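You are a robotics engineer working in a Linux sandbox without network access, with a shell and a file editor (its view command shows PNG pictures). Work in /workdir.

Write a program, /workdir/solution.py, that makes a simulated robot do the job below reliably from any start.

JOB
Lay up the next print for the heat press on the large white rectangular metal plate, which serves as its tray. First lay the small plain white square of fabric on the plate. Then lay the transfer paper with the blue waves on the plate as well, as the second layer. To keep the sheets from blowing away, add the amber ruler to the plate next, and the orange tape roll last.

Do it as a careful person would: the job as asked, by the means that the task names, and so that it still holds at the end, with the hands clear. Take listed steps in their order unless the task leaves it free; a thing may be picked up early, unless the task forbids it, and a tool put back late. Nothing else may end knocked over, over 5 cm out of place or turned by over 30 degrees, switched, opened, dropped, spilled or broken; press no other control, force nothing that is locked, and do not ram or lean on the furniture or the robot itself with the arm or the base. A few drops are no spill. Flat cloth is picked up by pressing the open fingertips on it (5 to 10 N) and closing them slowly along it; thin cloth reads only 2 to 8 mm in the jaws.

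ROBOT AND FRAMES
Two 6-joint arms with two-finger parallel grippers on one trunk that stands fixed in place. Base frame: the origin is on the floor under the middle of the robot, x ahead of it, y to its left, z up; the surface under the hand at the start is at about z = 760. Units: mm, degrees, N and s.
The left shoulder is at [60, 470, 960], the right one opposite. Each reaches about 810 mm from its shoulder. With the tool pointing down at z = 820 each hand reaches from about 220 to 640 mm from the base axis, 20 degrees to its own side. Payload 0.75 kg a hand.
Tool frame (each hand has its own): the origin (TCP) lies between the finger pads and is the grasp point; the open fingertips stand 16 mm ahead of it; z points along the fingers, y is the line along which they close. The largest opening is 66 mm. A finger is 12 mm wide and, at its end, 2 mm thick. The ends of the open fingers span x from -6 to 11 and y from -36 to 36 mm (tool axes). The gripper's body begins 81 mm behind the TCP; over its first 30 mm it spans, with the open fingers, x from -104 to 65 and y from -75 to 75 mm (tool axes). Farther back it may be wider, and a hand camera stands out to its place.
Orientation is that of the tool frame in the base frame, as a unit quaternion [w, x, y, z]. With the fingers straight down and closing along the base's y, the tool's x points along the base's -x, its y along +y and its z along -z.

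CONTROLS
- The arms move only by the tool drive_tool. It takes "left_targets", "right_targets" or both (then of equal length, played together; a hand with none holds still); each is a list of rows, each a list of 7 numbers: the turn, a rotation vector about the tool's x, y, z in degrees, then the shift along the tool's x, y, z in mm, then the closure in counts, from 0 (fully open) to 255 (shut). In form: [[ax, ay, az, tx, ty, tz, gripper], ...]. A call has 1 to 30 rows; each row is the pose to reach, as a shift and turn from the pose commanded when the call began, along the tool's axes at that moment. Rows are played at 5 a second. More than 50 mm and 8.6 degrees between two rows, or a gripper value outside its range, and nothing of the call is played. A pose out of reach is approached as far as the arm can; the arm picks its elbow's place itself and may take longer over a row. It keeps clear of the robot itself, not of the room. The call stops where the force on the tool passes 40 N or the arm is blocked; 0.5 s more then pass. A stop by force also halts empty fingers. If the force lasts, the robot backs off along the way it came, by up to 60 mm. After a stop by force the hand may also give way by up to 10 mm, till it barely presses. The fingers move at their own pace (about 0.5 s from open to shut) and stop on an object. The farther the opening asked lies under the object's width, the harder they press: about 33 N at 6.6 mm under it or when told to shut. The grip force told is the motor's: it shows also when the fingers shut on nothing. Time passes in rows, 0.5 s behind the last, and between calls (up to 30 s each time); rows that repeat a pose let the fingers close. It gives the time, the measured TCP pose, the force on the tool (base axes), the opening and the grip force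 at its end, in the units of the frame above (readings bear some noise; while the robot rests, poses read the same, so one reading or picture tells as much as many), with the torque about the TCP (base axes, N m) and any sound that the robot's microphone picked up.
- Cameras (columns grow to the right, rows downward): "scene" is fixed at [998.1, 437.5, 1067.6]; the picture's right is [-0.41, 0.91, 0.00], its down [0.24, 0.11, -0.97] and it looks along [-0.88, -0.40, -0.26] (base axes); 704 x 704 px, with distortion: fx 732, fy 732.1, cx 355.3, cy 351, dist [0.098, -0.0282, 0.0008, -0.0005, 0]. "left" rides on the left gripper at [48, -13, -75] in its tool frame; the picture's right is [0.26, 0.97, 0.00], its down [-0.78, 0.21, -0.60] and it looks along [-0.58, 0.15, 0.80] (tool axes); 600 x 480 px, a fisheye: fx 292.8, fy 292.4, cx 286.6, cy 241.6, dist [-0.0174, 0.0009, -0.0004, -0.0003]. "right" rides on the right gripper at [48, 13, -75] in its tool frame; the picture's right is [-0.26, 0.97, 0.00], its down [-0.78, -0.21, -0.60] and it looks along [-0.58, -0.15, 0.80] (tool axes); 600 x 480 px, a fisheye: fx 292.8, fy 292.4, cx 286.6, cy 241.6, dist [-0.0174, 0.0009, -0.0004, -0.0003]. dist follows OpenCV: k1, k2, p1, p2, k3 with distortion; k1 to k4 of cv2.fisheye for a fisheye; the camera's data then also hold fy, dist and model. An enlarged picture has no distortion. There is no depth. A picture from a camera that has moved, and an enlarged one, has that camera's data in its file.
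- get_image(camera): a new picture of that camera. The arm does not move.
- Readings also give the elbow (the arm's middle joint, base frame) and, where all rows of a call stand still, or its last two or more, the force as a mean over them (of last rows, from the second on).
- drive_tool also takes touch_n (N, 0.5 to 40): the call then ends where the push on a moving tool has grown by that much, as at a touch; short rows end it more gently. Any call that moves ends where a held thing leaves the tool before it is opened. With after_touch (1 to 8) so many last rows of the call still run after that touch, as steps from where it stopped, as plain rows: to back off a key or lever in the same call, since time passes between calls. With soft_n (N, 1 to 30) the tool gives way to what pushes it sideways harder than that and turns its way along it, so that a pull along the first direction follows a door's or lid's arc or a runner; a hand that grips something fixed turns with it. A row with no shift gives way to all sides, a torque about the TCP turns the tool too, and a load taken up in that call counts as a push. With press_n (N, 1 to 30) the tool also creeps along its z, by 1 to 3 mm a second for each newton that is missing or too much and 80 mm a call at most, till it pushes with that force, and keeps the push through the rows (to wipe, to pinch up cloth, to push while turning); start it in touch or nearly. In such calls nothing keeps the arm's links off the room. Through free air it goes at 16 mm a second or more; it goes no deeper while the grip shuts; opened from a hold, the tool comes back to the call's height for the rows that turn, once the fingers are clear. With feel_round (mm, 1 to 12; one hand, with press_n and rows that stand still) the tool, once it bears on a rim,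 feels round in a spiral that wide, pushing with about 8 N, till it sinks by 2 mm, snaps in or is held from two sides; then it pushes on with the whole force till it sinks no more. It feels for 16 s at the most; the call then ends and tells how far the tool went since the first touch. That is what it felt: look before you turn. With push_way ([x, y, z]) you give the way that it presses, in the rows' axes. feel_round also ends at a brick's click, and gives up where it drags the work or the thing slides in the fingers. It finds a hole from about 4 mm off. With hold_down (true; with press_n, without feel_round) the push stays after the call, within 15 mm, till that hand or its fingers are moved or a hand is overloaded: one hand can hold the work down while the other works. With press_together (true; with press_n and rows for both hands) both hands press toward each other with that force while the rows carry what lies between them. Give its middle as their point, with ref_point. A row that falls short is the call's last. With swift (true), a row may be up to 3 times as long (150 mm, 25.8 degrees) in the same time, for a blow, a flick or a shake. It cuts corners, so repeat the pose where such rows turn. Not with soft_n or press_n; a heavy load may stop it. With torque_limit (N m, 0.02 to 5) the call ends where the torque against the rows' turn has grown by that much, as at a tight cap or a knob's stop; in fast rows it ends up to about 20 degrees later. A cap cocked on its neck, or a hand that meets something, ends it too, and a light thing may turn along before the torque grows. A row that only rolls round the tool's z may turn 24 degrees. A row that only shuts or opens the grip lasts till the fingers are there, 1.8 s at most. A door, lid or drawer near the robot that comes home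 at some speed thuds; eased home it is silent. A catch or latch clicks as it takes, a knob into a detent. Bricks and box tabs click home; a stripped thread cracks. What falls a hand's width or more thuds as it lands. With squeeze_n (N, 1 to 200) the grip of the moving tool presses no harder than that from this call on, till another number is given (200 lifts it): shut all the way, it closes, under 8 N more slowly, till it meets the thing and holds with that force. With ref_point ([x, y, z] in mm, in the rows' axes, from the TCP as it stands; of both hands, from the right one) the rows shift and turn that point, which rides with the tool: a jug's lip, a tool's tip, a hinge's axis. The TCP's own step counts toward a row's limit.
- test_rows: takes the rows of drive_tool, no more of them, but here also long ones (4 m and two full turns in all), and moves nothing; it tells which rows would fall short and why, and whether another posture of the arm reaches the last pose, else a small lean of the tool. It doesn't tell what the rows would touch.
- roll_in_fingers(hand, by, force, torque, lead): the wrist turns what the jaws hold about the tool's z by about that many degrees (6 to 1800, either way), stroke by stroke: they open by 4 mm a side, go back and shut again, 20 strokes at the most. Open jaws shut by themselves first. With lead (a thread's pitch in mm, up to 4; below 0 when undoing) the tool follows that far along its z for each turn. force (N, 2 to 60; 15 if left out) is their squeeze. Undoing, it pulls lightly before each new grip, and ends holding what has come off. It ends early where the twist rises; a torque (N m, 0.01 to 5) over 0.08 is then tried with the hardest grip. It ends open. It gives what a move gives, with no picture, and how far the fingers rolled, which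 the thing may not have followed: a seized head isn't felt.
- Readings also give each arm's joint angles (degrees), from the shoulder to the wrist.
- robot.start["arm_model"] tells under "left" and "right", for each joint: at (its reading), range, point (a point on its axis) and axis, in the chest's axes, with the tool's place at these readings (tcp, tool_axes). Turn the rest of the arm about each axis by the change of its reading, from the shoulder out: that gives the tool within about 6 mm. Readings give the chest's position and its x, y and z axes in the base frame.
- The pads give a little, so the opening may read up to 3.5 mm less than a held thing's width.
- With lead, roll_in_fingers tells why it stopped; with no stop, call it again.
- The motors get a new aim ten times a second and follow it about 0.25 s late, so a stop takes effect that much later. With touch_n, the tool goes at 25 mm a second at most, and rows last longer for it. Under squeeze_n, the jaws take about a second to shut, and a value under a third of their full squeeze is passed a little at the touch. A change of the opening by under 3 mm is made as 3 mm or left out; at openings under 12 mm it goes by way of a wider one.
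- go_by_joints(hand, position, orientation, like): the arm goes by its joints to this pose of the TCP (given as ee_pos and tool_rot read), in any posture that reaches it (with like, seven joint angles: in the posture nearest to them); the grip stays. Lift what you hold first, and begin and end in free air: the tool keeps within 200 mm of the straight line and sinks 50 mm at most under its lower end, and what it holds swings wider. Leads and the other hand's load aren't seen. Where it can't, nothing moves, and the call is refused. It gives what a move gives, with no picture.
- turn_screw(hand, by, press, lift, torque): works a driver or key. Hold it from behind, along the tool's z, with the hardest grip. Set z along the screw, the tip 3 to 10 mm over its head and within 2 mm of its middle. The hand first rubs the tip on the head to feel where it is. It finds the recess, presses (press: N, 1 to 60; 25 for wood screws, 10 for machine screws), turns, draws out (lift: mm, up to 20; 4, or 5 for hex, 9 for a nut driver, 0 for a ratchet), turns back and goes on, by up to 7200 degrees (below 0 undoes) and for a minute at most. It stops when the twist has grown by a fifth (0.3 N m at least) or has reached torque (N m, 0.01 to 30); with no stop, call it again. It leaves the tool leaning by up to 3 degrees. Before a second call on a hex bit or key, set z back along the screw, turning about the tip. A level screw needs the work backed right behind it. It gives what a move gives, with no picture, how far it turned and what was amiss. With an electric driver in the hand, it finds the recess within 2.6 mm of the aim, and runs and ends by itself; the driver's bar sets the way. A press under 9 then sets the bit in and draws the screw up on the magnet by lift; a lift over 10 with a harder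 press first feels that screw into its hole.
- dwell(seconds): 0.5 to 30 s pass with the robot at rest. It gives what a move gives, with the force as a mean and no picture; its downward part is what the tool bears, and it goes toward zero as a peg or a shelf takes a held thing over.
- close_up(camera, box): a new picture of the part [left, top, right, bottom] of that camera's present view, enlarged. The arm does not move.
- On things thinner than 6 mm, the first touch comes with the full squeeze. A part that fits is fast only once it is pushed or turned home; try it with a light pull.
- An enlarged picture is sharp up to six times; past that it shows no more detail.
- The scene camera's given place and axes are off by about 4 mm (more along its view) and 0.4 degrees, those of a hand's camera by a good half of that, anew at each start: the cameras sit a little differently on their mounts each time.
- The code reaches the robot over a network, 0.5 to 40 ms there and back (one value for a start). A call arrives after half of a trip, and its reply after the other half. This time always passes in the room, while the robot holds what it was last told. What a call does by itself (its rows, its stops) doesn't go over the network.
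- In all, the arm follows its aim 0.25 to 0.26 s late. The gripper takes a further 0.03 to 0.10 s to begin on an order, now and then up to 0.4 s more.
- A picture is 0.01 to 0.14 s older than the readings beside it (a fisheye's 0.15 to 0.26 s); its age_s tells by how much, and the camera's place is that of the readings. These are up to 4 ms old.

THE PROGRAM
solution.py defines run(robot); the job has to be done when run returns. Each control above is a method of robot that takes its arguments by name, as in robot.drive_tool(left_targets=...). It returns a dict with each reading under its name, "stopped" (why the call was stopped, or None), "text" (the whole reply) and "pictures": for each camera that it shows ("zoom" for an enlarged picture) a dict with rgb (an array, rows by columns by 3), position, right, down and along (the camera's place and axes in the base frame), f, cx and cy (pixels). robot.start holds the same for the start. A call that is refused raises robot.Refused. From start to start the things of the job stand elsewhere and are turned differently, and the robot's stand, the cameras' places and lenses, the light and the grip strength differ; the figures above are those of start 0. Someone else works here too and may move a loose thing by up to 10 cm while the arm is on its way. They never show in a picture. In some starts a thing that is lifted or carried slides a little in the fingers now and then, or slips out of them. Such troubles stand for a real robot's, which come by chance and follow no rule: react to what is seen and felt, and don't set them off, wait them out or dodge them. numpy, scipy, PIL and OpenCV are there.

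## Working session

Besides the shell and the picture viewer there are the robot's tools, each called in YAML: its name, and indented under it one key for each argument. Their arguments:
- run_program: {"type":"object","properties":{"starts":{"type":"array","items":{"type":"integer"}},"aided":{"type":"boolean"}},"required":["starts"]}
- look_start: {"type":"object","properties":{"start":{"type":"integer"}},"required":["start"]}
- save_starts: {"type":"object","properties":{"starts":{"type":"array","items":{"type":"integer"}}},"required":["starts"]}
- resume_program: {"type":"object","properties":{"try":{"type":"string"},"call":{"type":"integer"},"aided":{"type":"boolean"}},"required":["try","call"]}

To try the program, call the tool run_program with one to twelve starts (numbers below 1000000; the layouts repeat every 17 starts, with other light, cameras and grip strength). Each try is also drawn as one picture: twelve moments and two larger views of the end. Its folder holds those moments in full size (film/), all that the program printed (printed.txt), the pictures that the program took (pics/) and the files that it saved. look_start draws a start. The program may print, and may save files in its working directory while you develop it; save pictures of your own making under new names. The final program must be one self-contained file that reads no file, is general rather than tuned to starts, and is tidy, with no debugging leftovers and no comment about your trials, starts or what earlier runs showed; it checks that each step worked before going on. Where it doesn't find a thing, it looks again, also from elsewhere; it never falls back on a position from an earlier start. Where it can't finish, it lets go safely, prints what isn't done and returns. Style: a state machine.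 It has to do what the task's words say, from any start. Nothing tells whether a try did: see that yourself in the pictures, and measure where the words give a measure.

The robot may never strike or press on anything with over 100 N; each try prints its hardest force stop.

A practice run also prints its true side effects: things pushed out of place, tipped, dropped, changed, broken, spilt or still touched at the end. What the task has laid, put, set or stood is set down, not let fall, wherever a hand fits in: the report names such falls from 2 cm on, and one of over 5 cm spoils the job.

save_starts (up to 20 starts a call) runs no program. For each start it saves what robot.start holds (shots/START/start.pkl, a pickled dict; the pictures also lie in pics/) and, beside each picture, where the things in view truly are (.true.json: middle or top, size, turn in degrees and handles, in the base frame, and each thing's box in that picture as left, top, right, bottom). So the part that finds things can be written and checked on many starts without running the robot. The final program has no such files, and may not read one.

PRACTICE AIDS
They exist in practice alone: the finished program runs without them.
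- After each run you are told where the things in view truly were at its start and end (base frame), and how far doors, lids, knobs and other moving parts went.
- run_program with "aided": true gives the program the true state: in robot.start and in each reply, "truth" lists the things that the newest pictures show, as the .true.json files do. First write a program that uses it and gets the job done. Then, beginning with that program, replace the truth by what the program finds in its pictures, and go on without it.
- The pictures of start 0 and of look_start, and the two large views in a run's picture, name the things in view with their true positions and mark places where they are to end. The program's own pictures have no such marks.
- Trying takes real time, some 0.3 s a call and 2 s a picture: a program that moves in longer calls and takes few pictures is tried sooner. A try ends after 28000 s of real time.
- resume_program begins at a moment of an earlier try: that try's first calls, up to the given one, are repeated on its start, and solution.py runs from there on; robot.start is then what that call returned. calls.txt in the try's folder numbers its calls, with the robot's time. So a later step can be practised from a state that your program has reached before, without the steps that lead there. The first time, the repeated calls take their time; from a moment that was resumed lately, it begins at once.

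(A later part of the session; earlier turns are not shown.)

```bash
cd /workdir && cat src/40_table.py
```

```text
# ---------------------------------------------------------------- the table

class Table:
    """What lies where, kept up from the pictures of all cameras."""

    LOOSE = np.array([15.0, 15.0, 12.0])            # doubt in the place of a thing that was just found
    CLUTTER_HEIGHT = 56.0                           # taken for anything that is not a known thing
    SHELF_X, SHELF_HEIGHT = 205.0, 78.0             # the robot's own stand

    def __init__(self, robot, belief, arms):
        self.robot, self.belief, self.arms = robot, belief, arms
        self.known = set()                          # things whose place holds
        self.laid = []                              # things on the plate, from the bottom up
        self.clutter = np.zeros(GRID.shape[:2])     # evidence of other things
        self.clutter_distance = np.full(GRID.shape[:2], 1000.0)
        self.view = None
        self.crease = 0.0                           # on which side of the plate the laid paper is creased
        self.lane_costs = {}
        belief.reset(("scene", "mount"), [8.0] * 3 + [0.6] * 3)
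        for side in arms:
            belief.reset((side, "mount"), [2.0] * 3 + [0.22] * 3)
        for kind in KINDS:
            belief.reset(kind, self.LOOSE, [400.0, 150.0, 0.0])

    def place(self, kind):
        return self.belief[kind].copy()

    def expect(self, kind, place):
        self.belief.reset(kind, self.LOOSE / 2, place)
        self.known.add(kind)

    def look(self, camera):
        return self.study(camera, self.robot.get_image(camera=camera)["pictures"][camera])

    def study(self, camera, picture):
        """Bring the things' places up to date from a picture. Returns those that it shows."""
        view = self.view = View(camera, picture, self.belief, self.arms.get(camera))
        loads = [arm.load for arm in self.arms.values()]
        if view.arm and view.arm.load:
            self.measure_load(view)
            view.hide(self.load_body(view.arm))
        free = [kind for kind in KINDS if kind not in loads and not (kind in self.laid and kind.colour == WHITE)]
        seen = [kind for kind in sorted(free, key=lambda kind: kind not in self.known) if self.locate(view, kind)]
        if view.arm and seen and not any(loads) and self.known.issuperset((PLATE, *LAYERS)):
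            self.note_clutter(view)
        return seen

    def measure_load(self, view):
        """See how a stiff thing really sits in the fingers."""
        arm = view.arm
        if arm.load.colour == ORANGE:
            pose = arm.pose
            place = arm.grip.place_held(pose)
            free = np.diag(np.r_[[0.3] * 3, [0.1] * 3, self.LOOSE / 2] ** 2)
            match = view.fit(arm.load, place, free, pose.height)
            if match.quality > 0.7 and match.support > 0.3:
                arm.grip = arm.grip.holding(place + match.change[6:], pose)

    @staticmethod
    def load_body(arm):
        pose, kind = arm.pose, arm.load
        if kind is FABRIC:
            curtain = replace(kind, length=kind.length, width=30.0)
            return curtain.body(np.r_[pose.xy, pose.yaw], 4.0, max(pose.height - HANG[kind], 0.0), pose.height)
        if kind is PAPER:
            return kind.body(arm.grip.place_held(pose), 12.0, max(pose.height - HANG[kind], 0.0), pose.height)
        return kind.body(arm.grip.place_held(pose), 4.0, pose.height - 3.0, pose.height + kind.thickness + 3.0)

    def locate(self, view, kind):
        """Follow a thing from its known place, or find it anew. Returns whether it was seen."""
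        base = 2.5 if kind in self.laid else 0.0
        camera_link = view.camera_link()
        link = np.vstack([camera_link, self.belief.link({kind: np.eye(3)})])
        tracked = None
        if kind in self.known:
            self.belief.loosen(kind, [0.3, 0.3, 0.2])
            tracked = view.fit(kind, self.place(kind), self.belief.spread(link), base)
        match = tracked if tracked and tracked.quality > 0.7 and tracked.support > 0.2 else None
        if not tracked or (view.arm and tracked.quality < 0.9):
            guess = view.search(kind)
            if guess is not None:
                free = np.pad(self.belief.spread(camera_link), (0, 3)) + np.diag(np.r_[np.zeros(6), self.LOOSE ** 2])
                fresh = view.fit(kind, guess, free, base)
                if fresh.quality > 0.8 and fresh.support > max(0.6, tracked.support + 0.1 if tracked else 0.0):
                    self.belief.reset(kind, self.LOOSE, guess)
                    self.known.add(kind)
                    match = fresh
        if match:
            self.belief.update(link, match.change, match.covariance)
        elif tracked and tracked.visible > 0.4 and view.arm and (kind is not PLATE or view.bare(kind, self.place(kind)) > 0.03):
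            self.known.discard(kind)
        return match is not None

    def note_clutter(self, view):
        """Whatever else is bright, half way up its height, counts as an obstacle."""
        bodies = [kind.body(self.place(kind), 5.0, 0.0, kind.thickness + 3.0) for kind in self.known]
        top = view.top(self.CLUTTER_HEIGHT / 2, view.without(bodies))
        foreign = ((top == WHITE) | (top == BLUE)) & (GRID[..., 0] > 250.0)
        self.clutter = np.clip(self.clutter + foreign - 2.0 * (top == DARK), -2.0, 3.0)
        solid = cv2.morphologyEx((self.clutter > 0).astype(np.uint8), cv2.MORPH_OPEN, np.ones((4, 4)))
        self.clutter_distance = CELL * cv2.distanceTransform(1 - solid, cv2.DIST_L2, 3)

    def clearance(self, points, ignore):
        """The least level distance from these points to anything that stands as high as they do."""
        heights = points[:, 2] - TABLE_Z
        distance = map_coordinates(self.clutter_distance, cell_of(points).T[::-1], order=1, mode="nearest")
        gaps = [distance[heights < self.CLUTTER_HEIGHT], points[heights < self.SHELF_HEIGHT, 0] - self.SHELF_X]
        for kind in self.known.difference(ignore):
            gaps.append(-kind.depth(to_own(points[heights < kind.thickness + 5.0], self.place(kind))))
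        return np.concatenate(gaps).min(initial=100.0)
```

```bash
cd /workdir && cat src/50_plan.py
```

```text
# ---------------------------------------------------------------- planning

@dataclass(frozen=True)
class Grip:
    """How the hand stands on a thing, in the thing's own axes."""
    taken: tuple                # the fingertips' middle as they come down
    held: tuple                 # and as they let go
    yaw: float
    opening: float
    roll: float = 0.0
    cost: float = 0.0

    def pick(self, place, lean):
        return Pose(*to_base(self.taken, place), 0.0, place[2] + self.yaw, lean, self.roll)

    def put(self, place, lean):
        return Pose(*to_base(self.held, place), 0.0, place[2] + self.yaw, lean)

    def place_held(self, pose):
        yaw = pose.yaw - self.yaw
        return np.r_[pose.xy - spin(self.held, yaw), yaw]

    def holding(self, place, pose):
        return replace(self, held=tuple(to_own(pose.xy, place)), yaw=pose.yaw - place[2])


def grips(kind):
    sides = [(side, way) for side in range(0, 360, 20 if kind is TAPE else 90) for way in (-1, 1)]
    if kind is FABRIC:
        # Both fingers stand on it near an edge, so that it hangs as one flap.
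        spots = {side: tuple(heading(side) * (np.array([kind.length, kind.width]) / 2 - 22.0)) for side, _ in sides}
        return [Grip(spots[side], spots[side], side - 90.0 * way, 28.0) for side, way in sides]
    if kind is PAPER:
        # One finger stands 30 mm inside an edge; the other, a little lower, on the table beside it.
        return [Grip(tuple(42.0 * heading(side)), tuple(35.0 * heading(side)), side - 90.0 * way, 44.0, -0.6 * way)
                for side, way in sides]
    if kind is RULER:
        return [Grip((along, 0.0), (along, 0.0), yaw, opening, cost=(along / 25.0) ** 2 + (48.0 - opening) / 10.0)
                for along in (0.0, -20.0, 20.0, -40.0, 40.0) for yaw in (0.0, 180.0) for opening in (48.0, 39.0)]
    wall = (kind.length + kind.hole) / 4
    return [Grip(tuple(wall * heading(side)), tuple(wall * heading(side)), side - 90.0 * way, 32.0)
            for side, way in sides]


RULER_LANE = 47.5               # from the plate's middle line; the tape roll just fits beside it


def berths(kind, table):
    """The places on the plate where a thing may lie, in the plate's axes."""
    if kind is RULER:
        return [(0.0, side * RULER_LANE, yaw) for side in (-1, 1) for yaw in (0.0, 180.0)]
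    if kind is TAPE:
        ruler = to_own(table.place(RULER), table.place(PLATE))[1]
        aside = np.clip(TAPE.width / 2 + RULER.width / 2 + 4.0 - abs(ruler), 14.0, 21.0)
        return [(0.0, math.copysign(aside, -ruler), yaw) for yaw in range(0, 360, 20)]
    return [(0.0, 0.0, yaw) for yaw in range(0, 360, 90)]


def hand_points(pose, opening):
    """Points on the outside of the fingers and on the underside of the gripper's body."""
    fingers = [(x, side * (opening / 2 + y), z) for z, half, thick in
               [(16.0, 6.0, 2.0), (4.0, 9.0, 8.0), (-15.0, 13.0, 17.0), (-38.0, 18.0, 28.0)]
               for x in (-half, half) for y in (0.0, thick) for side in (-1, 1)]
    body = [(x, y, -81.0) for x in (-104.0, 0.0, 65.0) for y in (-75.0, 0.0, 75.0)]
    return np.array(fingers + body) @ pose.axes.T + pose.tcp


def rim_points(kind, place, height):
    return raised(to_base(kind.outline()[0][::3], place), height)


@dataclass(frozen=True)
class Plan:
    kind: Kind
    arm: Arm
    grip: Grip
    pick_lean: float
    put_lean: float
    berth: tuple = (0.0, 0.0, 0.0)
    relay: bool = False         # the berth is a spot of the table from which the thing is easier to bring

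    def pick(self, table):
        return self.grip.pick(table.place(self.kind), self.pick_lean)

    def target(self, table):
        plate = np.zeros(3) if self.relay else table.place(PLATE)
        return np.r_[to_base(self.berth[:2], plate), plate[2] + self.berth[2]]

    def put(self, table):
        return self.grip.put(self.target(table), self.put_lean)

    def hover(self, table):
        """Where laying begins. A sheet starts out over its free edge and is drawn flat from there."""
        put = self.put(table)
        if self.kind.colour != WHITE:
            return put.backed(30.0)
        inward = self.target(table)[:2] - put.xy
        draw = 65.0 if self.kind is FABRIC else 15.0
        return put.at(HANG[self.kind] + 22.0).shifted(draw * inward / np.linalg.norm(inward))


def crowding(gap, wanted):
    return 20.0 * max(0.0, 1.0 - gap / wanted) ** 2


def strain(arm, pose):
    """What it costs to work in a pose."""
    if not arm.reaches(pose):
        return math.inf
    return (max(0.0, arm.stretch(pose) - 545.0) / 15.0) ** 2 + (arm.twist(pose) / 110.0) ** 4


def pick_cost(plan, table):
    pose = plan.pick(table)
    cost = strain(plan.arm, pose)
    if cost < math.inf:
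        cost += (pose.lean / 15.0) ** 2 + plan.grip.cost
        cost += crowding(table.clearance(hand_points(pose, plan.grip.opening), [plan.kind]), 6.0)
        if plan.kind.colour == WHITE:
            cost += 0.5 * math.sin(math.radians(plan.arm.twist(pose))) ** 2
    return cost


def crease_cost(plan, table):
    """The pinch leaves a crease in the paper, which is best kept along the side away from the ruler."""
    if plan.kind is PAPER:
        along, across = spin(plan.grip.held, plan.berth[2])
        return 6.0 if abs(along) > abs(across) else table.lane_costs[-np.sign(across)]
    if plan.kind is RULER and table.crease * plan.berth[1] > 0:
        return 15.0
    return 0.0


def put_cost(plan, table):
    pose, kind = plan.put(table), plan.kind
    cost = strain(plan.arm, pose)
    if cost < math.inf:
        cost = max(cost, strain(plan.arm, plan.hover(table)))
    if cost < math.inf:
        cost += (pose.lean / 25.0) ** 2 + ((plan.put_lean - plan.pick_lean) / 20.0) ** 2
        under = [kind] if plan.relay else [kind, PLATE, FABRIC, PAPER]
        cost += crowding(table.clearance(hand_points(pose, plan.grip.opening), under), 6.0)
        rim = rim_points(kind, plan.target(table), 0.0)
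        if plan.relay:
            onward = min(max(np.linalg.norm(spot - arm.shoulder[:2]) for spot in (pose.xy, table.place(PLATE)[:2]))
                         for arm in table.arms.values())
            cost += crowding(table.clearance(rim, under), 35.0) * 5.0 + (onward / 300.0) ** 4
        else:
            cost += crowding(table.clearance(rim, under + [RULER]), 15.0) + crease_cost(plan, table)
    return cost


def best_berth(plan, table, options=None):
    """The cheapest way to set down what a plan picks up, and its cost."""
    leans = range(0, 46, 5) if plan.kind.colour == WHITE else [plan.pick_lean]
    plans = [replace(plan, berth=berth, put_lean=lean)
             for berth in options or berths(plan.kind, table) for lean in leans]
    return min(((put_cost(option, table), option) for option in plans), key=lambda pair: pair[0])


def best_plan(kind, table, options=None, relay=False):
    picks = [Plan(kind, arm, grip, lean, lean, relay=relay)
             for arm in table.arms.values() for grip in grips(kind) for lean in range(0, 41, 5)]
    lowest, best = math.inf, None
    for cost, pick in sorted(((pick_cost(pick, table), pick) for pick in picks), key=lambda pair: pair[0]):
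        if cost >= lowest:
            break
        rest, plan = best_berth(pick, table, options)
        if cost + rest < lowest:
            lowest, best = cost + rest, plan
    return lowest, best


def make_plan(kind, table):
    if kind is PAPER:
        for side in (-1, 1):
            lane = [berth for berth in berths(RULER, table) if berth[1] * side > 0]
            table.lane_costs[side] = best_plan(RULER, table, lane)[0]
        least = min(*table.lane_costs.values(), 30.0)
        table.lane_costs = {side: min(cost, 30.0) - least for side, cost in table.lane_costs.items()}
    return best_plan(kind, table)


def route(plan, table):
    """The poses by which to carry a thing to its berth: low, and round whatever stands in the way."""
    arm, kind = plan.arm, plan.kind
    start, end = arm.pose, plan.hover(table)
    high = HANG[kind] + table.CLUTTER_HEIGHT + 15.0
    routes = [(0.0, [end]), (15.0, [start.at(high), end.at(high), end])]
    middle = arm.between(start, end, 0.5)
    routes += [(1.0 + abs(shift) / 60.0, [replace(middle, yaw=yaw).shifted((shift, 0.0)), end])
               for shift in (-120.0, -60.0, 0.0, 60.0) for yaw in (start.yaw, middle.yaw, end.yaw)]

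    def cost(option):
        total, poses = option
        if not all(arm.reaches(pose) for pose in poses[:-1]) and total:
            return math.inf
        for begin, finish in zip([start] + poses, poses):
            for share in np.linspace(0.1, 1.0, 10):
                pose = arm.between(begin, finish, share)
                points = np.vstack([hand_points(pose, arm.width),
                                    rim_points(kind, arm.grip.place_held(pose), pose.height - HANG[kind] - 8.0)])
                total += crowding(table.clearance(points, [kind, PLATE, FABRIC, PAPER]), 20.0) / 2
        return total

    return min(routes, key=cost)[1]


def lookout(arm, point, height, yaw=None):
    """A pose from which the arm's camera has a spot of the table in the open part of its picture."""
    yaw = 0.7 * bearing(point - arm.shoulder[:2]) if yaw is None else yaw
    for lean in range(0, 41, 4):
        ahead = (height + 91.0) * math.tan(math.radians(lean + 8.0)) - 48.0 - 1.5 * lean
        pose = Pose(*(point - ahead * heading(yaw)), height, yaw, lean)
        if pose.x > 260.0 and arm.reaches(pose) and arm.stretch(pose) < 560.0:
            return pose
    return None
```

```bash
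cd /workdir && cat src/60_job.py; cat dev/wrap.py; cat dev/build.sh dev/s.sh dev/xr.py dev/vp.py
```

```text
# ---------------------------------------------------------------- the job

class State(Enum):
    SURVEY = auto()
    FIND = auto()
    APPROACH = auto()
    GRASP = auto()
    CARRY = auto()
    LAY = auto()
    CHECK = auto()
    RECOVER = auto()
    FINISH = auto()
    DONE = auto()


TRAVEL = 95.0                   # fingertip height that clears everything on the table
RELEASE = {FABRIC: 6.0, PAPER: 6.0, RULER: 6.0, TAPE: 7.0}
PINCH_FORCE = 8.0
SPOTS = [np.array([x, y]) for x in (320.0, 500.0) for y in (-150.0, 100.0, 330.0, 540.0)]


class Job:
    def __init__(self, robot):
        self.robot = robot
        belief = Belief()
        self.arms = {side: Arm(robot, side, belief) for side in ("left", "right")}
        self.table = Table(robot, belief, self.arms)
        self.plan = None
        self.tries = Counter()

    def run(self):
        state = State.SURVEY
        while state is not State.DONE:
            state = getattr(self, state.name.lower())()

    @property
    def layer(self):
        """The next thing to go on the plate."""
        return LAYERS[len(self.table.laid)]

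    # -- getting about

    def rise(self, arm, height=TRAVEL):
        if arm.pose.height < height - 15.0:
            return arm.move(arm.pose.at(height), pace=20.0)
        return None

    def park(self, arm):
        pose = Pose(330.0, 40.0 + 440.0 * arm.sign, 220.0, -15.0 * arm.sign, 5.0)
        if not arm.near(pose, 30.0, 10.0):
            self.rise(arm)
            arm.move(pose, pace=45.0)

    def travel(self, arm, pose):
        """Take an empty hand to a pose high over the table, with the other one out of its way."""
        for other in self.arms.values():
            if other is not arm:
                self.park(other)
        return self.rise(arm) or arm.move(pose, pace=45.0)

    def inspect(self, point, height=210.0):
        """Look at a spot of the table with the handier arm. Returns the things seen."""
        for arm in sorted(self.arms.values(), key=lambda arm: np.linalg.norm(point - arm.shoulder[:2])):
            pose = lookout(arm, point, height)
            if pose and not arm.load:
                arm.opening = FULL_OPEN
                self.travel(arm, pose)
                return self.table.look(arm.side)
        return []

    def seek(self, kind):
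        """Look for a thing: first where it was, then ever farther from there."""
        table = self.table
        if kind not in table.known:
            table.look("scene")
        last = table.place(kind)[:2]
        spots = sorted(SPOTS, key=lambda spot: np.linalg.norm(spot - last))
        for spot in [last] + spots + [spot + (70.0, -110.0) for spot in spots]:
            if kind in table.known:
                break
            self.inspect(spot)
        return kind in table.known

    # -- states

    def survey(self):
        for camera in ("right", "left", "scene"):
            self.table.study(camera, self.robot.start["pictures"][camera])
        for kind in (PLATE, *reversed(LAYERS)):
            self.seek(kind)
        self.inspect(self.table.place(PLATE)[:2] + (40.0, 0.0))
        return State.FIND

    def find(self):
        if len(self.table.laid) == len(LAYERS):
            return State.FINISH
        kind = self.layer
        self.tries[kind] += 1
        if self.tries[kind] > 8 or not (self.seek(PLATE) and self.seek(kind)):
            return State.FINISH
        self.cost, self.plan = make_plan(kind, self.table)
        return State.APPROACH if self.plan else State.FINISH

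    def approach(self):
        """Come down on the thing in stages, and look again at each."""
        plan, table = self.plan, self.table
        arm, planned = plan.arm, plan.pick(table)
        arm.opening = plan.grip.opening
        if self.travel(arm, planned.at(TRAVEL)):
            return State.RECOVER
        for height, within in ((40.0, None), (plan.kind.thickness + 9.0, (2.5, 0.5)), (None, None)):
            seen = plan.kind in table.look(arm.side)
            pick = plan.pick(table)
            if not seen and height == 40.0:
                table.known.discard(plan.kind)
            if plan.kind not in table.known or np.linalg.norm(pick.xy - planned.xy) > 20.0:
                return State.FIND
            if height and arm.move(pick.backed(height), pace=15.0, within=within):
                return State.RECOVER
        return State.GRASP

    def grasp(self):
        plan, table = self.plan, self.table
        arm, kind, pick = plan.arm, plan.kind, plan.pick(table)
        if arm.move(pick.backed(4.0), pace=6.0):
            return State.RECOVER
        if kind.colour == WHITE:
            arm.press(PINCH_FORCE)
            for _ in range(4):
                miss = pick.roll - arm.pose.roll
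                if abs(miss) < 0.15:
                    break
                arm.press(PINCH_FORCE, rows=2, roll=miss)
            for _ in range(3):
                if not arm.press(PINCH_FORCE, 0.0):
                    break
        else:
            arm.press(2.0)
            arm.press(2.0, 0.0, rows=4)
        if abs(arm.pose.height) < 7.0:
            arm.note_touch(0.0)
        arm.ease()
        arm.load, arm.grip = kind, plan.grip
        if not self.holds(arm) or arm.move(arm.pose.at(plan.hover(table).height), pace=12.0) or not self.holds(arm):
            return State.RECOVER
        table.look(arm.side)
        return State.CARRY

    @staticmethod
    def holds(arm):
        low, high = {RULER: (22.0, 33.0), TAPE: (3.5, 14.0)}.get(arm.load, (0.4, 10.0))
        return low < arm.width < high

    def carry(self):
        table, arm = self.table, self.plan.arm
        for _ in range(4):
            self.plan = plan = replace(self.plan, grip=arm.grip)
            aim = plan.hover(table)
            for pose in route(plan, table):
                if arm.move(pose, pace=25.0) or not self.holds(arm):
                    return State.RECOVER
            if PLATE not in table.look(arm.side):
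                table.look("scene")
            self.plan = plan = replace(plan, grip=arm.grip)
            if np.linalg.norm(plan.hover(table).xy - aim.xy) < 10.0:
                break
        return State.LAY

    def lay(self):
        plan, table = self.plan, self.table
        arm, kind, put = plan.arm, plan.kind, plan.put(table)
        if kind.colour == WHITE:
            arm.move(plan.hover(table).at(HANG[kind]), pace=12.0)
            arm.move(put.at(12.0), pace=8.0)
        else:
            arm.move(put.backed(16.0), pace=8.0, within=(1.5, 0.5))
        arm.move(put.backed(RELEASE[kind]), pace=5.0, within=(1.7, 0.8))
        if not self.holds(arm):
            return State.RECOVER
        table.look(arm.side)
        if kind is FABRIC:
            arm.press(2.0)
            arm.press(2.0, plan.grip.opening + 4.0, rows=6)
            arm.ease()
        else:
            arm.set_fingers(arm.width + (30.0 if kind is PAPER else 14.0))
        arm.load = None
        table.expect(kind, arm.grip.place_held(arm.pose))
        table.laid.append(kind)
        if kind is PAPER:
            along, across = spin(plan.grip.held, plan.berth[2])
            table.crease = np.sign(across) if abs(across) > abs(along) else 0.0
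        arm.move(arm.pose.backed(35.0), pace=10.0)
        return State.CHECK

    def check(self):
        arm = self.plan.arm
        self.rise(arm)
        self.inspect(self.table.place(PLATE)[:2], 170.0)
        return State.FIND

    def recover(self):
        arm = self.plan.arm
        arm.set_fingers(self.plan.grip.opening)
        arm.load = None
        self.rise(arm)
        self.table.known.discard(self.plan.kind)
        return State.FIND

    def finish(self):
        for arm in self.arms.values():
            self.park(arm)
        left = LAYERS[len(self.table.laid):]
        print("Not on the plate: " + ", ".join(kind.name for kind in left) if left else "The print is laid up.")
        return State.DONE


def run(robot):
    Job(robot).run()


# ---- dev logging
import pickle, os, traceback
START=int(os.getcwd().split('start')[-1]) if 'start' in os.getcwd() else 0
NAMES={PLATE:'blank photo plate',FABRIC:'blank fabric patch',PAPER:'wave transfer',OTHER_PAPER:'flower transfer',RULER:'amber ruler',TAPE:'heat tape roll'}
PAL=np.array([[60,0,90],[0,0,0],[255,255,255],[0,120,255],[255,80,200],[255,150,0]],np.uint8)
OUT=open('out.txt','w',buffering=1); TRUTH={}; REC=[]; CALLS=[0]; JOB=[None]
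def say(*a): print('%3d'%CALLS[0],*a,file=OUT)
def fmt(p): return '(%.1f %.1f h%.1f y%.1f l%.1f r%.2f)'%(p.x,p.y,p.height,p.yaw,p.lean,p.roll)
def tplace(k):
    t=TRUTH[NAMES[k]]
    if 'own_corners' in t:
        c=np.array(t['own_corners']); return np.r_[c.mean(0)[:2],bearing(c[1]-c[0]+c[2]-c[3])]
    return np.r_[t['centre'][:2],t['yaw']+(90 if k is PLATE else 0)]
def tdesc(k):
    if NAMES[k] not in TRUTH: return '?'
    t=TRUTH[NAMES[k]]; p=tplace(k); pl=tplace(PLATE) if NAMES[PLATE] in TRUTH else np.zeros(3); o=to_own(p[:2],pl)
    s='%s at %.0f %.0f y%.0f onplate %.0f %.0f y%.0f'%(k.name[:3],*p,*o,wrap(p[2]-pl[2],90))
    if 'own_corners' in t: s+=' open %.2f top %.0f cz %s'%(t['lies_open'],t['top_z']-760,[int(c[2]-760) for c in t['own_corners']])
    else: s+=' z %s tilt %s'%([int(z-760) for z in t['foot_top_z']],t.get('tilt'))
    return s
def short(k):
    s=tdesc(k); return s[:4]+s[s.find('onplate')+8:]
FOL=[]
_old=Arm.follow
def _follow(a,poses,**k):
    b,sl=a.angles,a.slack.copy(); goal=[]; inv=a.inverse
    def spy(*x): r=inv(*x); goal.append(r-off); return r
    off=a.belief[a.side,'offsets'].copy(); a.inverse=spy
    r=_old(a,poses,**k); del a.inverse
    FOL.append(dict(call=CALLS[0],side=a.side,before=b,slack0=sl,goals=np.array(goal),after=a.angles,slack1=a.slack.copy(),stop=r,play=a.play(poses[-1].tcp),h=poses[-1].height,dh=a.pose.height-poses[-1].height,stretch=a.stretch(poses[-1])))
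    return r
Arm.follow=_follow
class Proxy:
    def __init__(s,r):
        s.r=r; s.start=r.start; s.Refused=r.Refused; s.note(r.start)
    def note(s,rep):
        for t in rep.get('truth') or []: TRUTH[t['name']]=t
        return rep
    def __getattr__(s,n):
        def f(**k):
            CALLS[0]+=1; rep=s.note(getattr(s.r,n)(**k))
            if rep['stopped']: say('   STOP',rep['stopped'][:110])
            return rep
        return f
def hook(cls,name,after):
    old=getattr(cls,name)
    def new(self,*a,**k):
        r=old(self,*a,**k); after(self,r,*a,**k); return r
    setattr(cls,name,new)
def _mv(a,r,goal,**k):
    p=a.pose; say('   move',a.side[0],fmt(goal),'err %.1f %.1f h%.1f y%.1f r%.2f w%.1f'%(p.x-goal.x,p.y-goal.y,p.height-goal.height,wrap(p.yaw-goal.yaw),p.roll-goal.roll,a.width))
def _pr(n): return lambda a,r,*x,**k: say('  ',n,np.round(x,1).tolist(),{q:round(v,2) for q,v in k.items()},fmt(a.pose),'w',a.width,'ff',a.read('finger_force'),'F',a.read('force'))
def _st(t,seen,camera,picture):
    v=t.view; im=(picture['rgb']*.75+PAL[v.classes]*.25).astype(np.uint8)
    for k in t.known:
        for u in v.project(raised(to_base(k.outline()[0],t.place(k)),k.thickness)):
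            if abs(u).max()<2000: cv2.circle(im,(int(round(u[0])),int(round(u[1]))),1,(0,255,0) if k in seen else (255,0,0),-1)
    cv2.imwrite('v%03d_%s.jpg'%(CALLS[0],camera),im[...,::-1])
    a=t.arms.get(camera); REC.append(('c%d'%CALLS[0],camera,{k:x for k,x in a.reading.items() if k not in('pictures','arm_model')} if a else None,picture,list(TRUTH.values())))
    say('   look',camera[0],' '.join('%s%s'%(k.name[:3],np.round(t.place(k)[:2]-tplace(k)[:2]).astype(int).tolist() if NAMES[k] in TRUTH else '') for k in seen),'| unk',[k.name[:3] for k in KINDS if k not in t.known],fmt(a.pose) if a else '')
    j=JOB[0]
    if j and j.plan and TRUTH and a:
        if a.load:
            k=a.load; e=t.place(PLATE)[:2]-tplace(PLATE)[:2]; h=a.grip.place_held(a.pose)
            say('      H',tdesc(k),'| held err',np.round(h[:2]-e-tplace(k)[:2]).astype(int).tolist(),'y%.0f'%wrap(h[2]-tplace(k)[2],90),'grip',np.round(a.grip.held).tolist(),round(a.grip.yaw))
        elif j.plan.kind in t.laid: say('      T',' | '.join(short(k) for k in t.laid))
        elif j.plan.kind not in seen: say('      L',tdesc(j.plan.kind))
hook(Arm,'move',_mv); hook(Arm,'press',_pr('press')); hook(Arm,'set_fingers',_pr('fingers')); hook(Arm,'note_touch',_pr('touch')); hook(Table,'study',_st)
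for _s in State:
    if _s is not State.DONE:
        def _f(j,r,_s=_s):
            p=j.plan; say(_s.name,'->',r.name,'%s %s grip %s y%d o%d lean %d/%d berth %s tw %d/%d st %d/%d cost %.1f'%(p.kind.name,p.arm.side,np.round(p.grip.taken).tolist(),p.grip.yaw,p.grip.opening,p.pick_lean,p.put_lean,np.round(p.berth).tolist(),p.arm.twist(p.pick(j.table)),p.arm.twist(p.put(j.table)),p.arm.stretch(p.pick(j.table)),p.arm.stretch(p.put(j.table)),j.cost) if r is State.APPROACH else '')
        hook(Job,_s.name.lower(),_f)
def run(robot):
    px=Proxy(robot); JOB[0]=j=Job(px)
    try: j.run()
    except Exception: traceback.print_exc(file=OUT); raise
    finally:
        pickle.dump((dict(robot.start),REC),open('log.pkl','wb')); pickle.dump(FOL,open('fol.pkl','wb')); cv2.imwrite('clutter.png',(j.table.clutter*40+100).astype(np.uint8))
    if TRUTH:
        say('END',tdesc(PLATE)[:22],' | '.join(short(k) for k in LAYERS))
    for h in j.arms: say(h,np.round(j.table.belief[h,'offsets'],1),np.round(j.table.belief[h,'mount'],2))
cd /workdir; cat src/[1-6]*.py "$@" > solution.py; python -m py_compile solution.py && rm -rf __pycache__
# s.sh RUN [pattern]: compact view of all starts of a run
for d in $(ls -d runs/$1_start* | sort -V); do echo "== $d $(tail -n1 $d/printed.txt | cut -c1-100)"; grep -E "${2:-STOP|RECOVER|END|Error| L }" $d/out.txt | cut -c1-${3:-260}; done


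import pickle
def resumed(robot,runname,side,opening):
    st=pickle.load(open(f'/workdir/runs/{runname}/log.pkl','rb'))[0]
    class P:
        start={**st,**robot.start}
        def __getattr__(s,n): return getattr(robot,n)
    a=Arm(P(),side,Belief()); a.opening=opening
    def look(tag,box=(150,450,400,650)):
        r=robot.close_up(camera='scene',box=list(box)); T={t['name']:t for t in r.get('truth') or []}; s=''
        pl=T['blank photo plate']; pl=np.r_[pl['centre'][:2],pl['yaw']+90]
        for n in ('amber ruler','heat tape roll'):
            if n in T: s+=' | %s %s y%d z%s t%s'%(n[:3],np.round(to_own(T[n]['centre'],pl)).astype(int),wrap(T[n]['yaw']-pl[2],180),[round(z-760) for z in T[n]['foot_top_z']],T[n].get('tilt'))
        for n in ('blank fabric patch','wave transfer'):
            f=T.get(n)
            if f: s+=' | %s %s %d'%(np.round(to_own(np.mean(f['own_corners'],0),pl)).astype(int),[round(c[2]-760) for c in f['own_corners']],f['top_z']-760)
        print(tag,'h%.0f'%a.pose.height,s.replace(', ',' '),flush=True); return T
    return a,look
# vp.py cols run:start:call[:x0,y0,x1,y1] ... montage of logged pictures
import sys,pickle,cv2,numpy as np
cols=int(sys.argv[1]); ims=[]; L={}
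for a in sys.argv[2:]:
    p=a.split(':'); f=f'runs/{p[0]}_start{p[1]}/log.pkl'
    if f not in L: L[f]=pickle.load(open(f,'rb'))[1]
    im=[r for r in L[f] if int(r[0][1:])<=int(p[2])][-1][3]['rgb']
    if len(p)>3: x0,y0,x1,y1=map(int,p[3].split(',')); im=im[y0:y1,x0:x1]
    im=cv2.resize(im,(450,360),interpolation=cv2.INTER_CUBIC); cv2.putText(im,':'.join(p[:3]),(4,14),0,.45,(255,255,0)); ims.append(im)
while len(ims)%cols: ims.append(ims[0]*0)
cv2.imwrite('dev/m.png',np.vstack([np.hstack(ims[i:i+cols]) for i in range(0,len(ims),cols)])[...,::-1])
```

```bash
cd /workdir && ls runs | tr '\n' ' '; for r in 010 011 012 013 014; do sh dev/s.sh $r "left the|  L " 200 2>/dev/null; done | head -70
```

```text
002_start2 003_start4 004_start0 005_start0 005_start17 006_start0 006_start17 006_start34 006_start51 007_start0 007_start102 007_start119 007_start17 007_start34 007_start51 007_start68 007_start85 008_start15 008_start2 008_start3 008_start9 009_start0 009_start15 009_start2 009_start9 010_start0 010_start2 010_start3 010_start4 011_start2 012_start2 013_start2 014_start0 014_start1 014_start12 014_start14 014_start2 014_start4 015_start12 016_start12 == runs/010_start0 The print is laid up.
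 71    STOP stopped in row 13 (left hand): the held thing left the tool; the commanded pose is now the measured one
== runs/010_start2 The print is laid up.
== runs/010_start3 The print is laid up.
== runs/010_start4 The print is laid up.
== runs/011_start2 KeyError: 'left_ee_pos'
== runs/012_start2 wait 261.0 [471.5  51.  808.9] [7.6, -6.2, -5.3]  | amber [510.  91.] z[2, 6] tilt 1 | heat  [508.  
== runs/013_start2 joints ok h72 st501 [39.7 79.6] [18.1, 14.3, -5.1] 24
== runs/014_start0 The print is laid up.
104    STOP stopped in row 7 (left hand): the held thing left the tool; the commanded pose is now the measured one
== runs/014_start1 Not on the plate: ruler, tape roll
 92    STOP stopped in row 13 (left hand): the held thing left the tool; the commanded pose is now the measured one
103       L rul at 419 368 y-161 onplate -114 -211 y-5 z [0, 22] tilt 8
113       L rul at 419 368 y-161 onplate -114 -211 y-5 z [0, 22] tilt 8
123       L rul at 419 368 y-161 onplate -114 -211 y-5 z [0, 22] tilt 8
133       L rul at 419 368 y-161 onplate -114 -211 y-5 z [0, 22] tilt 8
143       L rul at 419 368 y-161 onplate -114 -211 y-5 z [0, 22] tilt 8
153       L rul at 419 368 y-161 onplate -114 -211 y-5 z [0, 22] tilt 8
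163       L rul at 419 368 y-161 onplate -114 -211 y-5 z [0, 22] tilt 8
== runs/014_start2 Not on the plate: ruler, tape roll
 71       L rul at 639 208 y-90 onplate 127 158 y0 z [0, 3] tilt 0
== runs/014_start4 The print is laid up.
== runs/014_start12 The print is laid up.
 83    STOP stopped in row 6 (left hand): the held thing left the tool; the commanded pose is now the measured one
 92       L rul at 581 139 y-90 onplate 130 56 y-13 z [0, 3] tilt 0
== runs/014_start14 The print is laid up.
```

```bash
cd /workdir && grep -v look runs/014_start4/out.txt | cut -c1-190 | head -120
```

```text
  1    move r (330.0 -400.0 h220.0 y15.0 l5.0 r0.00) err -1.1 0.3 h-1.8 y0.2 r0.90 w66.0
  2    move l (357.3 34.9 h210.0 y-38.4 l8.0 r0.00) err -0.3 1.6 h-5.5 y0.2 r0.45 w66.0
  3 SURVEY -> FIND 
  3 FIND -> APPROACH fabric square right grip [23.0, 0.0] y-90 o28 lean 5/10 berth [0.0, 0.0, 90.0] tw -40/-32 st 505/543 cost 0.6
  4    move l (330.0 480.0 h220.0 y-15.0 l5.0 r0.00) err 0.7 -3.1 h-2.8 y-0.4 r-1.09 w66.0
  5    move r (439.3 -115.4 h95.0 y4.3 l5.0 r0.00) err -0.7 -3.3 h-6.7 y-0.2 r-0.87 w27.9
  7    move r (435.1 -115.5 h40.0 y4.2 l5.0 r0.00) err -0.5 -1.7 h-8.1 y-0.2 r-0.71 w27.9
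 11    move r (437.7 -115.4 h10.3 y4.3 l5.0 r0.00) err 1.3 0.5 h-0.9 y-0.3 r0.18 w27.9
 12 APPROACH -> GRASP 
 13    move r (438.1 -115.5 h4.0 y4.3 l5.0 r0.00) err 0.7 0.9 h1.4 y0.3 r0.27 w27.9
 14    press [8.0] {} (440.5 -113.4 h-0.4 y4.6 l5.6 r0.71) w 28.2 ff 0.1 F [-1.6, -1.4, 12.3]
 15    press [8.0] {'rows': 2, 'roll': -0.71} (440.4 -113.4 h-0.4 y4.7 l5.8 r0.03) w 27.9 ff 0.6 F [-11.0, -10.4, 11.9]
 16    press [8.0, 0.0] {} (440.5 -112.6 h-0.1 y4.7 l5.9 r0.02) w 3.9 ff 3.8 F [-9.2, -8.2, 11.4]
 16    touch [0.0] {} (440.5 -112.6 h-0.0 y4.7 l5.9 r0.02) w 3.9 ff 3.8 F [-9.2, -8.2, 11.4]
 18    move r (442.9 -110.5 h82.0 y4.7 l5.8 r0.25) err -0.0 -0.9 h-0.2 y-0.1 r-0.03 w2.1
 19       H fab at 442 -109 y-87 onplate -20 163 y-29 open 0.26 top 95 cz [82, 28, 26, 76] | held err [3, -27] y1 grip [23.0, 0.0] -90
 19 GRASP -> CARRY 
 20    move r (360.3 -15.1 h82.0 y31.9 l10.0 r0.00) err 2.5 -0.3 h0.3 y-0.3 r-0.37 w1.8
 21       H fab at 362 -14 y-46 onplate -3 40 y12 open 0.30 top 95 cz [83, 28, 29, 74] | held err [11, -23] y-12 grip [23.0, 0.0] -90
 21 CARRY -> LAY 
 22    move r (361.1 -14.9 h60.0 y31.9 l10.0 r0.00) err 0.2 0.4 h0.8 y0.3 r0.15 w1.8
 23    move r (326.8 40.3 h12.0 y31.9 l10.0 r0.00) err -0.6 -2.9 h-4.1 y0.3 r-0.70 w1.8
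 26    move r (325.9 39.7 h6.0 y31.9 l10.0 r0.00) err 0.1 -0.8 h-0.5 y-0.2 r-0.16 w1.8
 27       H fab at 335 22 y-56 onplate 2 -5 y3 open 0.86 top 20 cz [8, 2, 2, 2] | held err [3, -4] y-2 grip [23.0, 0.0] -90
 28    press [2.0] {} (328.4 45.3 h7.1 y32.0 l11.0 r0.84) w 1.8 ff 33.4 F [-1.8, -3.6, 3.3]
 29    press [2.0, 32.0] {'rows': 6} (330.3 48.6 h1.7 y31.9 l11.9 r1.44) w 32.1 ff 0.7 F [-2.3, -4.0, 8.8]
 31    move r (324.4 45.8 h35.0 y31.9 l12.3 r1.69) err -0.5 -0.6 h-1.4 y0.1 r-0.20 w32.1
 31 LAY -> CHECK 
 32    move r (323.9 45.2 h95.0 y32.0 l12.1 r1.49) err -0.4 0.5 h1.0 y0.1 r0.00 w32.1
 33    move r (330.0 -400.0 h220.0 y15.0 l5.0 r0.00) err -1.5 0.4 h1.2 y0.0 r1.59 w32.1
 34    move l (337.9 21.7 h170.0 y-40.7 l4.0 r0.00) err 0.1 3.3 h-10.3 y-0.5 r1.09 w66.0
 35       T fab -8 -13 y0 open 1.00 top 8 cz [2, 2, 2, 2]
 35 CHECK -> FIND 
 35 FIND -> APPROACH wave transfer right grip [42.0, 0.0] y90 o44 lean 0/5 berth [0.0, 0.0, 270.0] tw 38/-26 st 448/532 cost 0.3
 36    move l (330.0 480.0 h220.0 y-15.0 l5.0 r0.00) err -4.1 -2.8 h-2.7 y0.2 r-0.62 w66.0
 37    move r (362.9 -141.6 h95.0 y85.4 l0.0 r0.60) err -0.3 -4.0 h-2.2 y0.0 r-0.08 w44.1
 39    move r (363.0 -141.9 h40.0 y85.4 l0.0 r0.60) err 1.1 -0.3 h0.2 y0.4 r-0.17 w44.1
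 41    move r (363.0 -142.0 h9.5 y85.4 l0.0 r0.60) err -1.5 0.8 h-0.1 y0.0 r0.26 w44.1
 42 APPROACH -> GRASP 
 43    move r (363.0 -142.2 h4.0 y85.4 l0.0 r0.60) err 0.4 0.4 h-1.1 y-0.3 r0.07 w44.1
 44    press [8.0] {} (364.5 -141.3 h-1.4 y85.1 l0.2 r0.52) w 44.4 ff 1.1 F [3.1, 4.1, 11.7]
 45    press [8.0, 0.0] {} (362.4 -139.3 h-1.1 y85.1 l0.6 r0.78) w 4.5 ff 4.7 F [-2.5, 0.1, 11.5]
 45    touch [0.0] {} (362.4 -139.3 h-0.4 y85.1 l0.6 r0.77) w 4.5 ff 4.7 F [-2.5, 0.1, 11.5]
 47    move r (364.2 -139.2 h72.0 y84.9 l0.7 r0.38) err 1.3 1.7 h3.9 y0.1 r-0.32 w1.5
 48       H wav at 338 -137 y-99 onplate 81 133 y-40 open 0.84 top 89 cz [44, 73, 76, 84] | held err [-7, 0] y4 grip [35.0, 0.0] 90
 48 GRASP -> CARRY 
 49    move r (349.0 4.0 h72.0 y391.7 l5.0 r0.00) err 3.3 -0.2 h1.6 y-0.0 r-0.58 w1.5
 50       H wav at 337 24 y-149 onplate -1 -6 y-0 open 0.84 top 89 cz [64, 39, 76, 80] | held err [-3, 8] y1 grip [35.0, 0.0] 90
 51 CARRY -> LAY 
 52    move r (349.1 4.1 h50.0 y391.6 l5.0 r0.00) err 0.6 1.4 h1.2 y-0.0 r-0.14 w1.5
 53    move r (357.0 -8.7 h12.0 y391.6 l5.0 r0.00) err -1.0 -0.6 h-2.3 y-0.2 r-0.11 w1.5
 57    move r (356.6 -9.0 h6.0 y391.6 l5.0 r0.00) err 0.4 -0.6 h-0.5 y-0.1 r0.21 w1.5
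 58       H wav at 343 11 y-149 onplate 1 9 y0 open 0.87 top 22 cz [11, 20, 11, 11] | held err [-4, 7] y0 grip [35.0, 0.0] 90
 59    fingers [31.5] {} (356.6 -9.6 h5.7 y31.5 l4.7 r0.32) w 31.5 ff 0.0 F [-4.1, -5.0, -0.5]
 60    move r (354.2 -11.2 h35.0 y31.5 l4.7 r0.32) err -0.9 -0.4 h-2.0 y0.1 r-0.15 w31.5
 60 LAY -> CHECK 
 61    move r (353.2 -11.6 h95.0 y31.6 l4.8 r0.17) err -0.8 -0.0 h-1.0 y-0.1 r-0.23 w31.5
 62    move r (330.0 -400.0 h220.0 y15.0 l5.0 r0.00) err -1.4 -1.3 h0.6 y0.0 r1.16 w31.5
 63    move l (337.5 22.1 h170.0 y-40.7 l4.0 r0.00) err 2.7 2.5 h-7.0 y-0.2 r0.89 w66.0
 64       T fab -9 -14 y0 open 1.00 top 7 cz [2, 2, 2, 2] | wav 2 4 y-0 open 0.97 top 22 cz [6, 3, 22, 16]
 64 CHECK -> FIND 
 64 FIND -> APPROACH ruler left grip [0.0, 0.0] y0 o48 lean 0/0 berth [0.0, 48.0, 0.0] tw 62/89 st 424/480 cost 0.6
 65    move l (414.7 237.8 h95.0 y29.7 l0.0 r0.00) err -2.1 0.8 h-4.8 y0.0 r1.17 w48.0
 67    move l (415.4 236.8 h40.0 y29.6 l0.0 r0.00) err 1.2 -0.0 h1.0 y0.6 r-0.22 w48.0
 69    move l (415.6 236.6 h12.0 y29.6 l0.0 r0.00) err 0.1 0.8 h0.2 y0.3 r0.04 w48.0
 70 APPROACH -> GRASP 
 71    move l (415.3 236.8 h4.0 y29.6 l0.0 r0.00) err 0.1 -0.6 h-0.5 y-0.3 r0.18 w48.0
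 72    press [2.0] {} (415.5 235.8 h-4.1 y29.3 l0.4 r0.02) w 47.4 ff 0.1 F [-0.4, 0.9, 11.3]
 73    press [2.0, 0.0] {'rows': 4} (415.6 235.8 h-4.0 y29.3 l0.5 r-0.12) w 27.0 ff 32.4 F [8.8, -5.1, 8.5]
 73    touch [0.0] {} (415.5 235.5 h-0.4 y29.3 l0.5 r-0.12) w 27.0 ff 32.4 F [8.8, -5.1, 8.5]
 75    move l (414.9 235.4 h30.0 y29.3 l0.3 r-0.07) err -0.3 0.2 h0.4 y0.2 r0.33 w26.7
 76       H rul at 416 232 y-151 onplate -176 -143 y-2 z [30, 34] tilt 0 | held err [0, 2] y1 grip [-2.0, 0.0] 0
 76 GRASP -> CARRY 
 77    move l (312.4 60.4 h30.0 y31.6 l0.0 r0.00) err -0.2 2.9 h-1.3 y-0.4 r0.30 w26.7
 78       H rul at 312 62 y-149 onplate 1 -51 y0 z [28, 32] tilt 0 | held err [1, 0] y1 grip [-2.0, 0.0] 0
 79 CARRY -> LAY 
 82    move l (312.5 60.2 h16.0 y31.4 l0.0 r0.00) err 0.2 -1.0 h-0.6 y-0.1 r-0.09 w26.7
 83    move l (312.5 60.2 h6.0 y31.4 l0.0 r0.00) err 0.7 0.1 h-0.8 y0.1 r0.13 w26.7
 84       H rul at 314 60 y-149 onplate 0 -48 y0 z [4, 9] tilt 0 | held err [-1, -1] y0 grip [0.0, -0.0] 0
 85    fingers [40.7] {} (313.3 60.4 h4.8 y31.5 l0.1 r0.10) w 40.8 ff 0.1 F [4.5, -6.7, 0.0]
 86    move l (313.3 60.4 h35.0 y31.5 l0.1 r0.10) err 0.4 0.2 h-1.7 y0.1 r0.48 w40.8
 86 LAY -> CHECK 
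 87    move l (313.6 60.6 h95.0 y31.6 l0.1 r0.58) err 0.4 -0.5 h1.0 y0.1 r-0.46 w40.8
 88    move l (338.0 21.4 h170.0 y-40.7 l4.0 r0.00) err -0.6 -0.4 h3.9 y-0.1 r-0.29 w65.7
 89       T fab -9 -15 y-0 open 1.00 top 3 cz [2, 2, 2, 2] | wav 1 4 y-1 open 0.95 top 25 cz [3, 2, 25, 17] | rul 1 -49 y1 z [2, 6] tilt 1
 89 CHECK -> FIND 
 89 FIND -> APPROACH tape roll left grip [21.0, 36.0] y-30 o32 lean 0/0 berth [0.0, -15.0, 320.0] tw 9/15 st 268/531 cost 0.0
 90    move l (272.8 307.0 h95.0 y-27.8 l0.0 r0.00) err 1.0 -1.9 h4.4 y-0.2 r-0.37 w31.8
 92    move l (272.3 306.7 h40.0 y-27.7 l0.0 r0.00) err 1.0 -1.9 h2.1 y0.2 r-0.65 w31.8
 94    move l (272.1 306.5 h21.0 y-27.6 l0.0 r0.00) err -0.5 1.0 h-0.2 y0.2 r0.08 w31.8
 95 APPROACH -> GRASP 
 96    move l (272.1 306.3 h4.0 y-27.5 l0.0 r0.00) err -0.7 0.3 h-0.6 y-0.1 r0.13 w31.8
 97    press [2.0] {} (271.3 306.8 h-0.8 y-27.6 l-0.2 r0.13) w 31.5 ff 0.0 F [1.9, -1.1, 14.4]
 98    press [2.0, 0.0] {'rows': 4} (270.7 305.7 h-0.6 y-27.6 l-0.2 r-0.09) w 6.9 ff 32.8 F [-0.1, -1.9, 5.1]
 98    touch [0.0] {} (270.7 305.7 h-0.2 y-27.6 l-0.2 r-0.09) w 6.9 ff 32.8 F [-0.1, -1.9, 5.1]
100    move l (271.2 307.6 h30.0 y-27.6 l-0.4 r0.21) err 0.9 -0.7 h0.3 y-0.0 r-0.07 w6.9
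101       H tap at 252 271 y29 onplate -55 -261 y-2 z [30, 43] tilt 0 | held err [-3, 0] y-26 grip [25.0, 34.0] -30
101 GRASP -> CARRY 
102    move l (375.6 37.9 h30.0 y321.6 l0.0 r0.00) err 0.3 2.5 h-6.1 y0.1 r0.42 w6.9
103       H tap at 347 9 y18 onplate -2 13 y-13 z [23, 36] tilt 0 | held err [0, 0] y-26 grip [25.0, 34.0] -30
104 CARRY -> LAY 
108    move l (375.6 38.0 h16.0 y321.5 l0.0 r0.00) err 1.7 -1.1 h1.8 y-0.1 r-0.08 w6.9
111    move l (375.6 38.0 h7.0 y321.5 l0.0 r0.00) err -1.1 -0.1 h-1.3 y-0.1 r0.06 w6.9
112       H tap at 346 7 y18 onplate 0 14 y-13 z [5, 18] tilt 1 | held err [0, -1] y-26 grip [25.0, 34.0] -31
113    fingers [20.9] {} (375.5 37.7 h5.7 y-38.5 l0.2 r0.03) w 21.0 ff 0.2 F [7.8, -9.5, 0.6]
114    move l (375.4 37.8 h35.0 y-38.5 l0.2 r0.03) err -0.9 2.8 h-3.0 y-0.0 r0.26 w21.0
114 LAY -> CHECK 
115    move l (374.6 40.6 h95.0 y-38.6 l-0.4 r0.29) err 0.3 0.2 h0.3 y0.1 r-0.02 w21.0
116    move l (337.3 21.6 h170.0 y-40.7 l4.0 r0.00) err -2.0 1.1 h2.1 y-0.0 r-0.12 w65.7
117       T fab -10 -21 y-2 open 1.00 top 2 cz [2, 2, 2, 2] | wav 0 -1 y-4 open 1.00 top 13 cz [3, 3, 1, 1] | rul -3 -57 y-1 z [2, 6] tilt 1 | tap -0 13 y-13 z [2, 20] tilt 4
117 CHECK -> FIND 
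117 FIND -> FINISH 
118    move l (330.0 480.0 h220.0 y-15.0 l5.0 r0.00) err -0.1 -2.2 h0.3 y-0.2 r-2.28 w65.7
118 FINISH -> DONE 
118 END pla at 339 19 y211 onp fab -10 -21 y-2 open 1.00 top 2 cz [2, 2, 2, 2] | wav 0 -1 y-4 open 1.00 top 13 cz [3, 3, 1, 1] | rul -3 -57 y-1 z [2, 6] tilt 1 | tap -0 13 y-13 z [2, 20] til
118 left [-0.6 -0.1  0.4  0.4  0.7 -0.2] [-2.32  1.41  4.87  0.11  0.32 -0.01]
118 right [ 0.4 -0.   0.3 -0.1 -1.6  0.7] [-1.47 -0.04  1.94 -0.13 -0.18  0.  ]
```

```bash
cd /workdir && grep -E "look" runs/014_start0/out.txt | cut -c1-150 | sed -n 1,16p; python dev/vp.py 3 014:4:35:100,20,500,340 014:1:35:100,20,500,340 014:12:35:100,20,500,340 014:4:38 014:0:40 014:4:64:100,20,500,340
```

```text
  0    look r pla[3, 2] fab[-8, -2] wav[-8, 3] rul[11, -3] | unk ['oth', 'tap'] (345.1 -52.8 h197.2 y-0.5 l-1.8 r-0.52)
  0    look l pla[-2, 1] rul[0, 0] oth[2, -1] | unk ['tap'] (448.5 398.9 h184.7 y-4.1 l-0.8 r0.35)
  0    look s pla[-2, 0] fab[-2, -1] wav[-1, 0] oth[1, 0] tap[0, 0] | unk [] 
  3    look l pla[-2, 0] wav[-3, 0] oth[-1, 1] rul[-1, 0] tap[-2, 0] | unk [] (380.8 114.9 h203.0 y-33.3 l-1.2 r0.88)
  6    look r fab[-3, 0] wav[-2, 0] oth[-1, 1] rul[-1, 1] | unk [] (453.8 -142.2 h91.4 y-266.0 l14.5 r0.30)
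  8    look r fab[-3, 0] wav[-3, 0] | unk ['oth'] (454.2 -149.2 h37.3 y-265.8 l14.9 r0.47)
 10    look r fab[-3, 0] wav[-2, 0] | unk ['oth'] (453.9 -141.7 h6.7 y-266.1 l15.0 r0.33)
 20    look r pla[-2, 1] wav[-2, 0] | unk ['oth'] (463.2 -134.8 h80.0 y-266.2 l15.6 r-0.27)
 22    look r pla[-2, 1] wav[249, 557] rul[0, 0] tap[-1, 0] | unk ['oth'] (295.6 107.6 h82.0 y-255.7 l39.2 r-0.62)
 28    look r pla[-2, 1] | unk ['oth'] (356.5 116.2 h4.3 y-256.2 l39.7 r-0.13)
 36    look l pla[-1, 0] wav[249, 559] rul[0, 0] tap[-1, 1] oth[-1, 0] | unk [] (347.1 114.4 h162.3 y-36.2 l-0.8 r0.69)
 38    look l wav[248, 560] oth[-3, 0] | unk [] (570.0 378.2 h79.1 y6.5 l-1.7 r1.30)
 40    look l wav[248, 560] oth[-3, 0] | unk [] (568.3 380.3 h26.4 y6.0 l-1.6 r1.05)
 45    look l wav[248, 560] oth[-4, 1] | unk [] (570.9 379.3 h7.5 y6.1 l0.0 r0.63)
 52    look l  | unk [] (583.5 378.4 h73.6 y6.3 l2.8 r0.44)
 57    look l tap[-2, 1] | unk [] (342.3 97.7 h74.7 y14.1 l-0.0 r-0.32)
```

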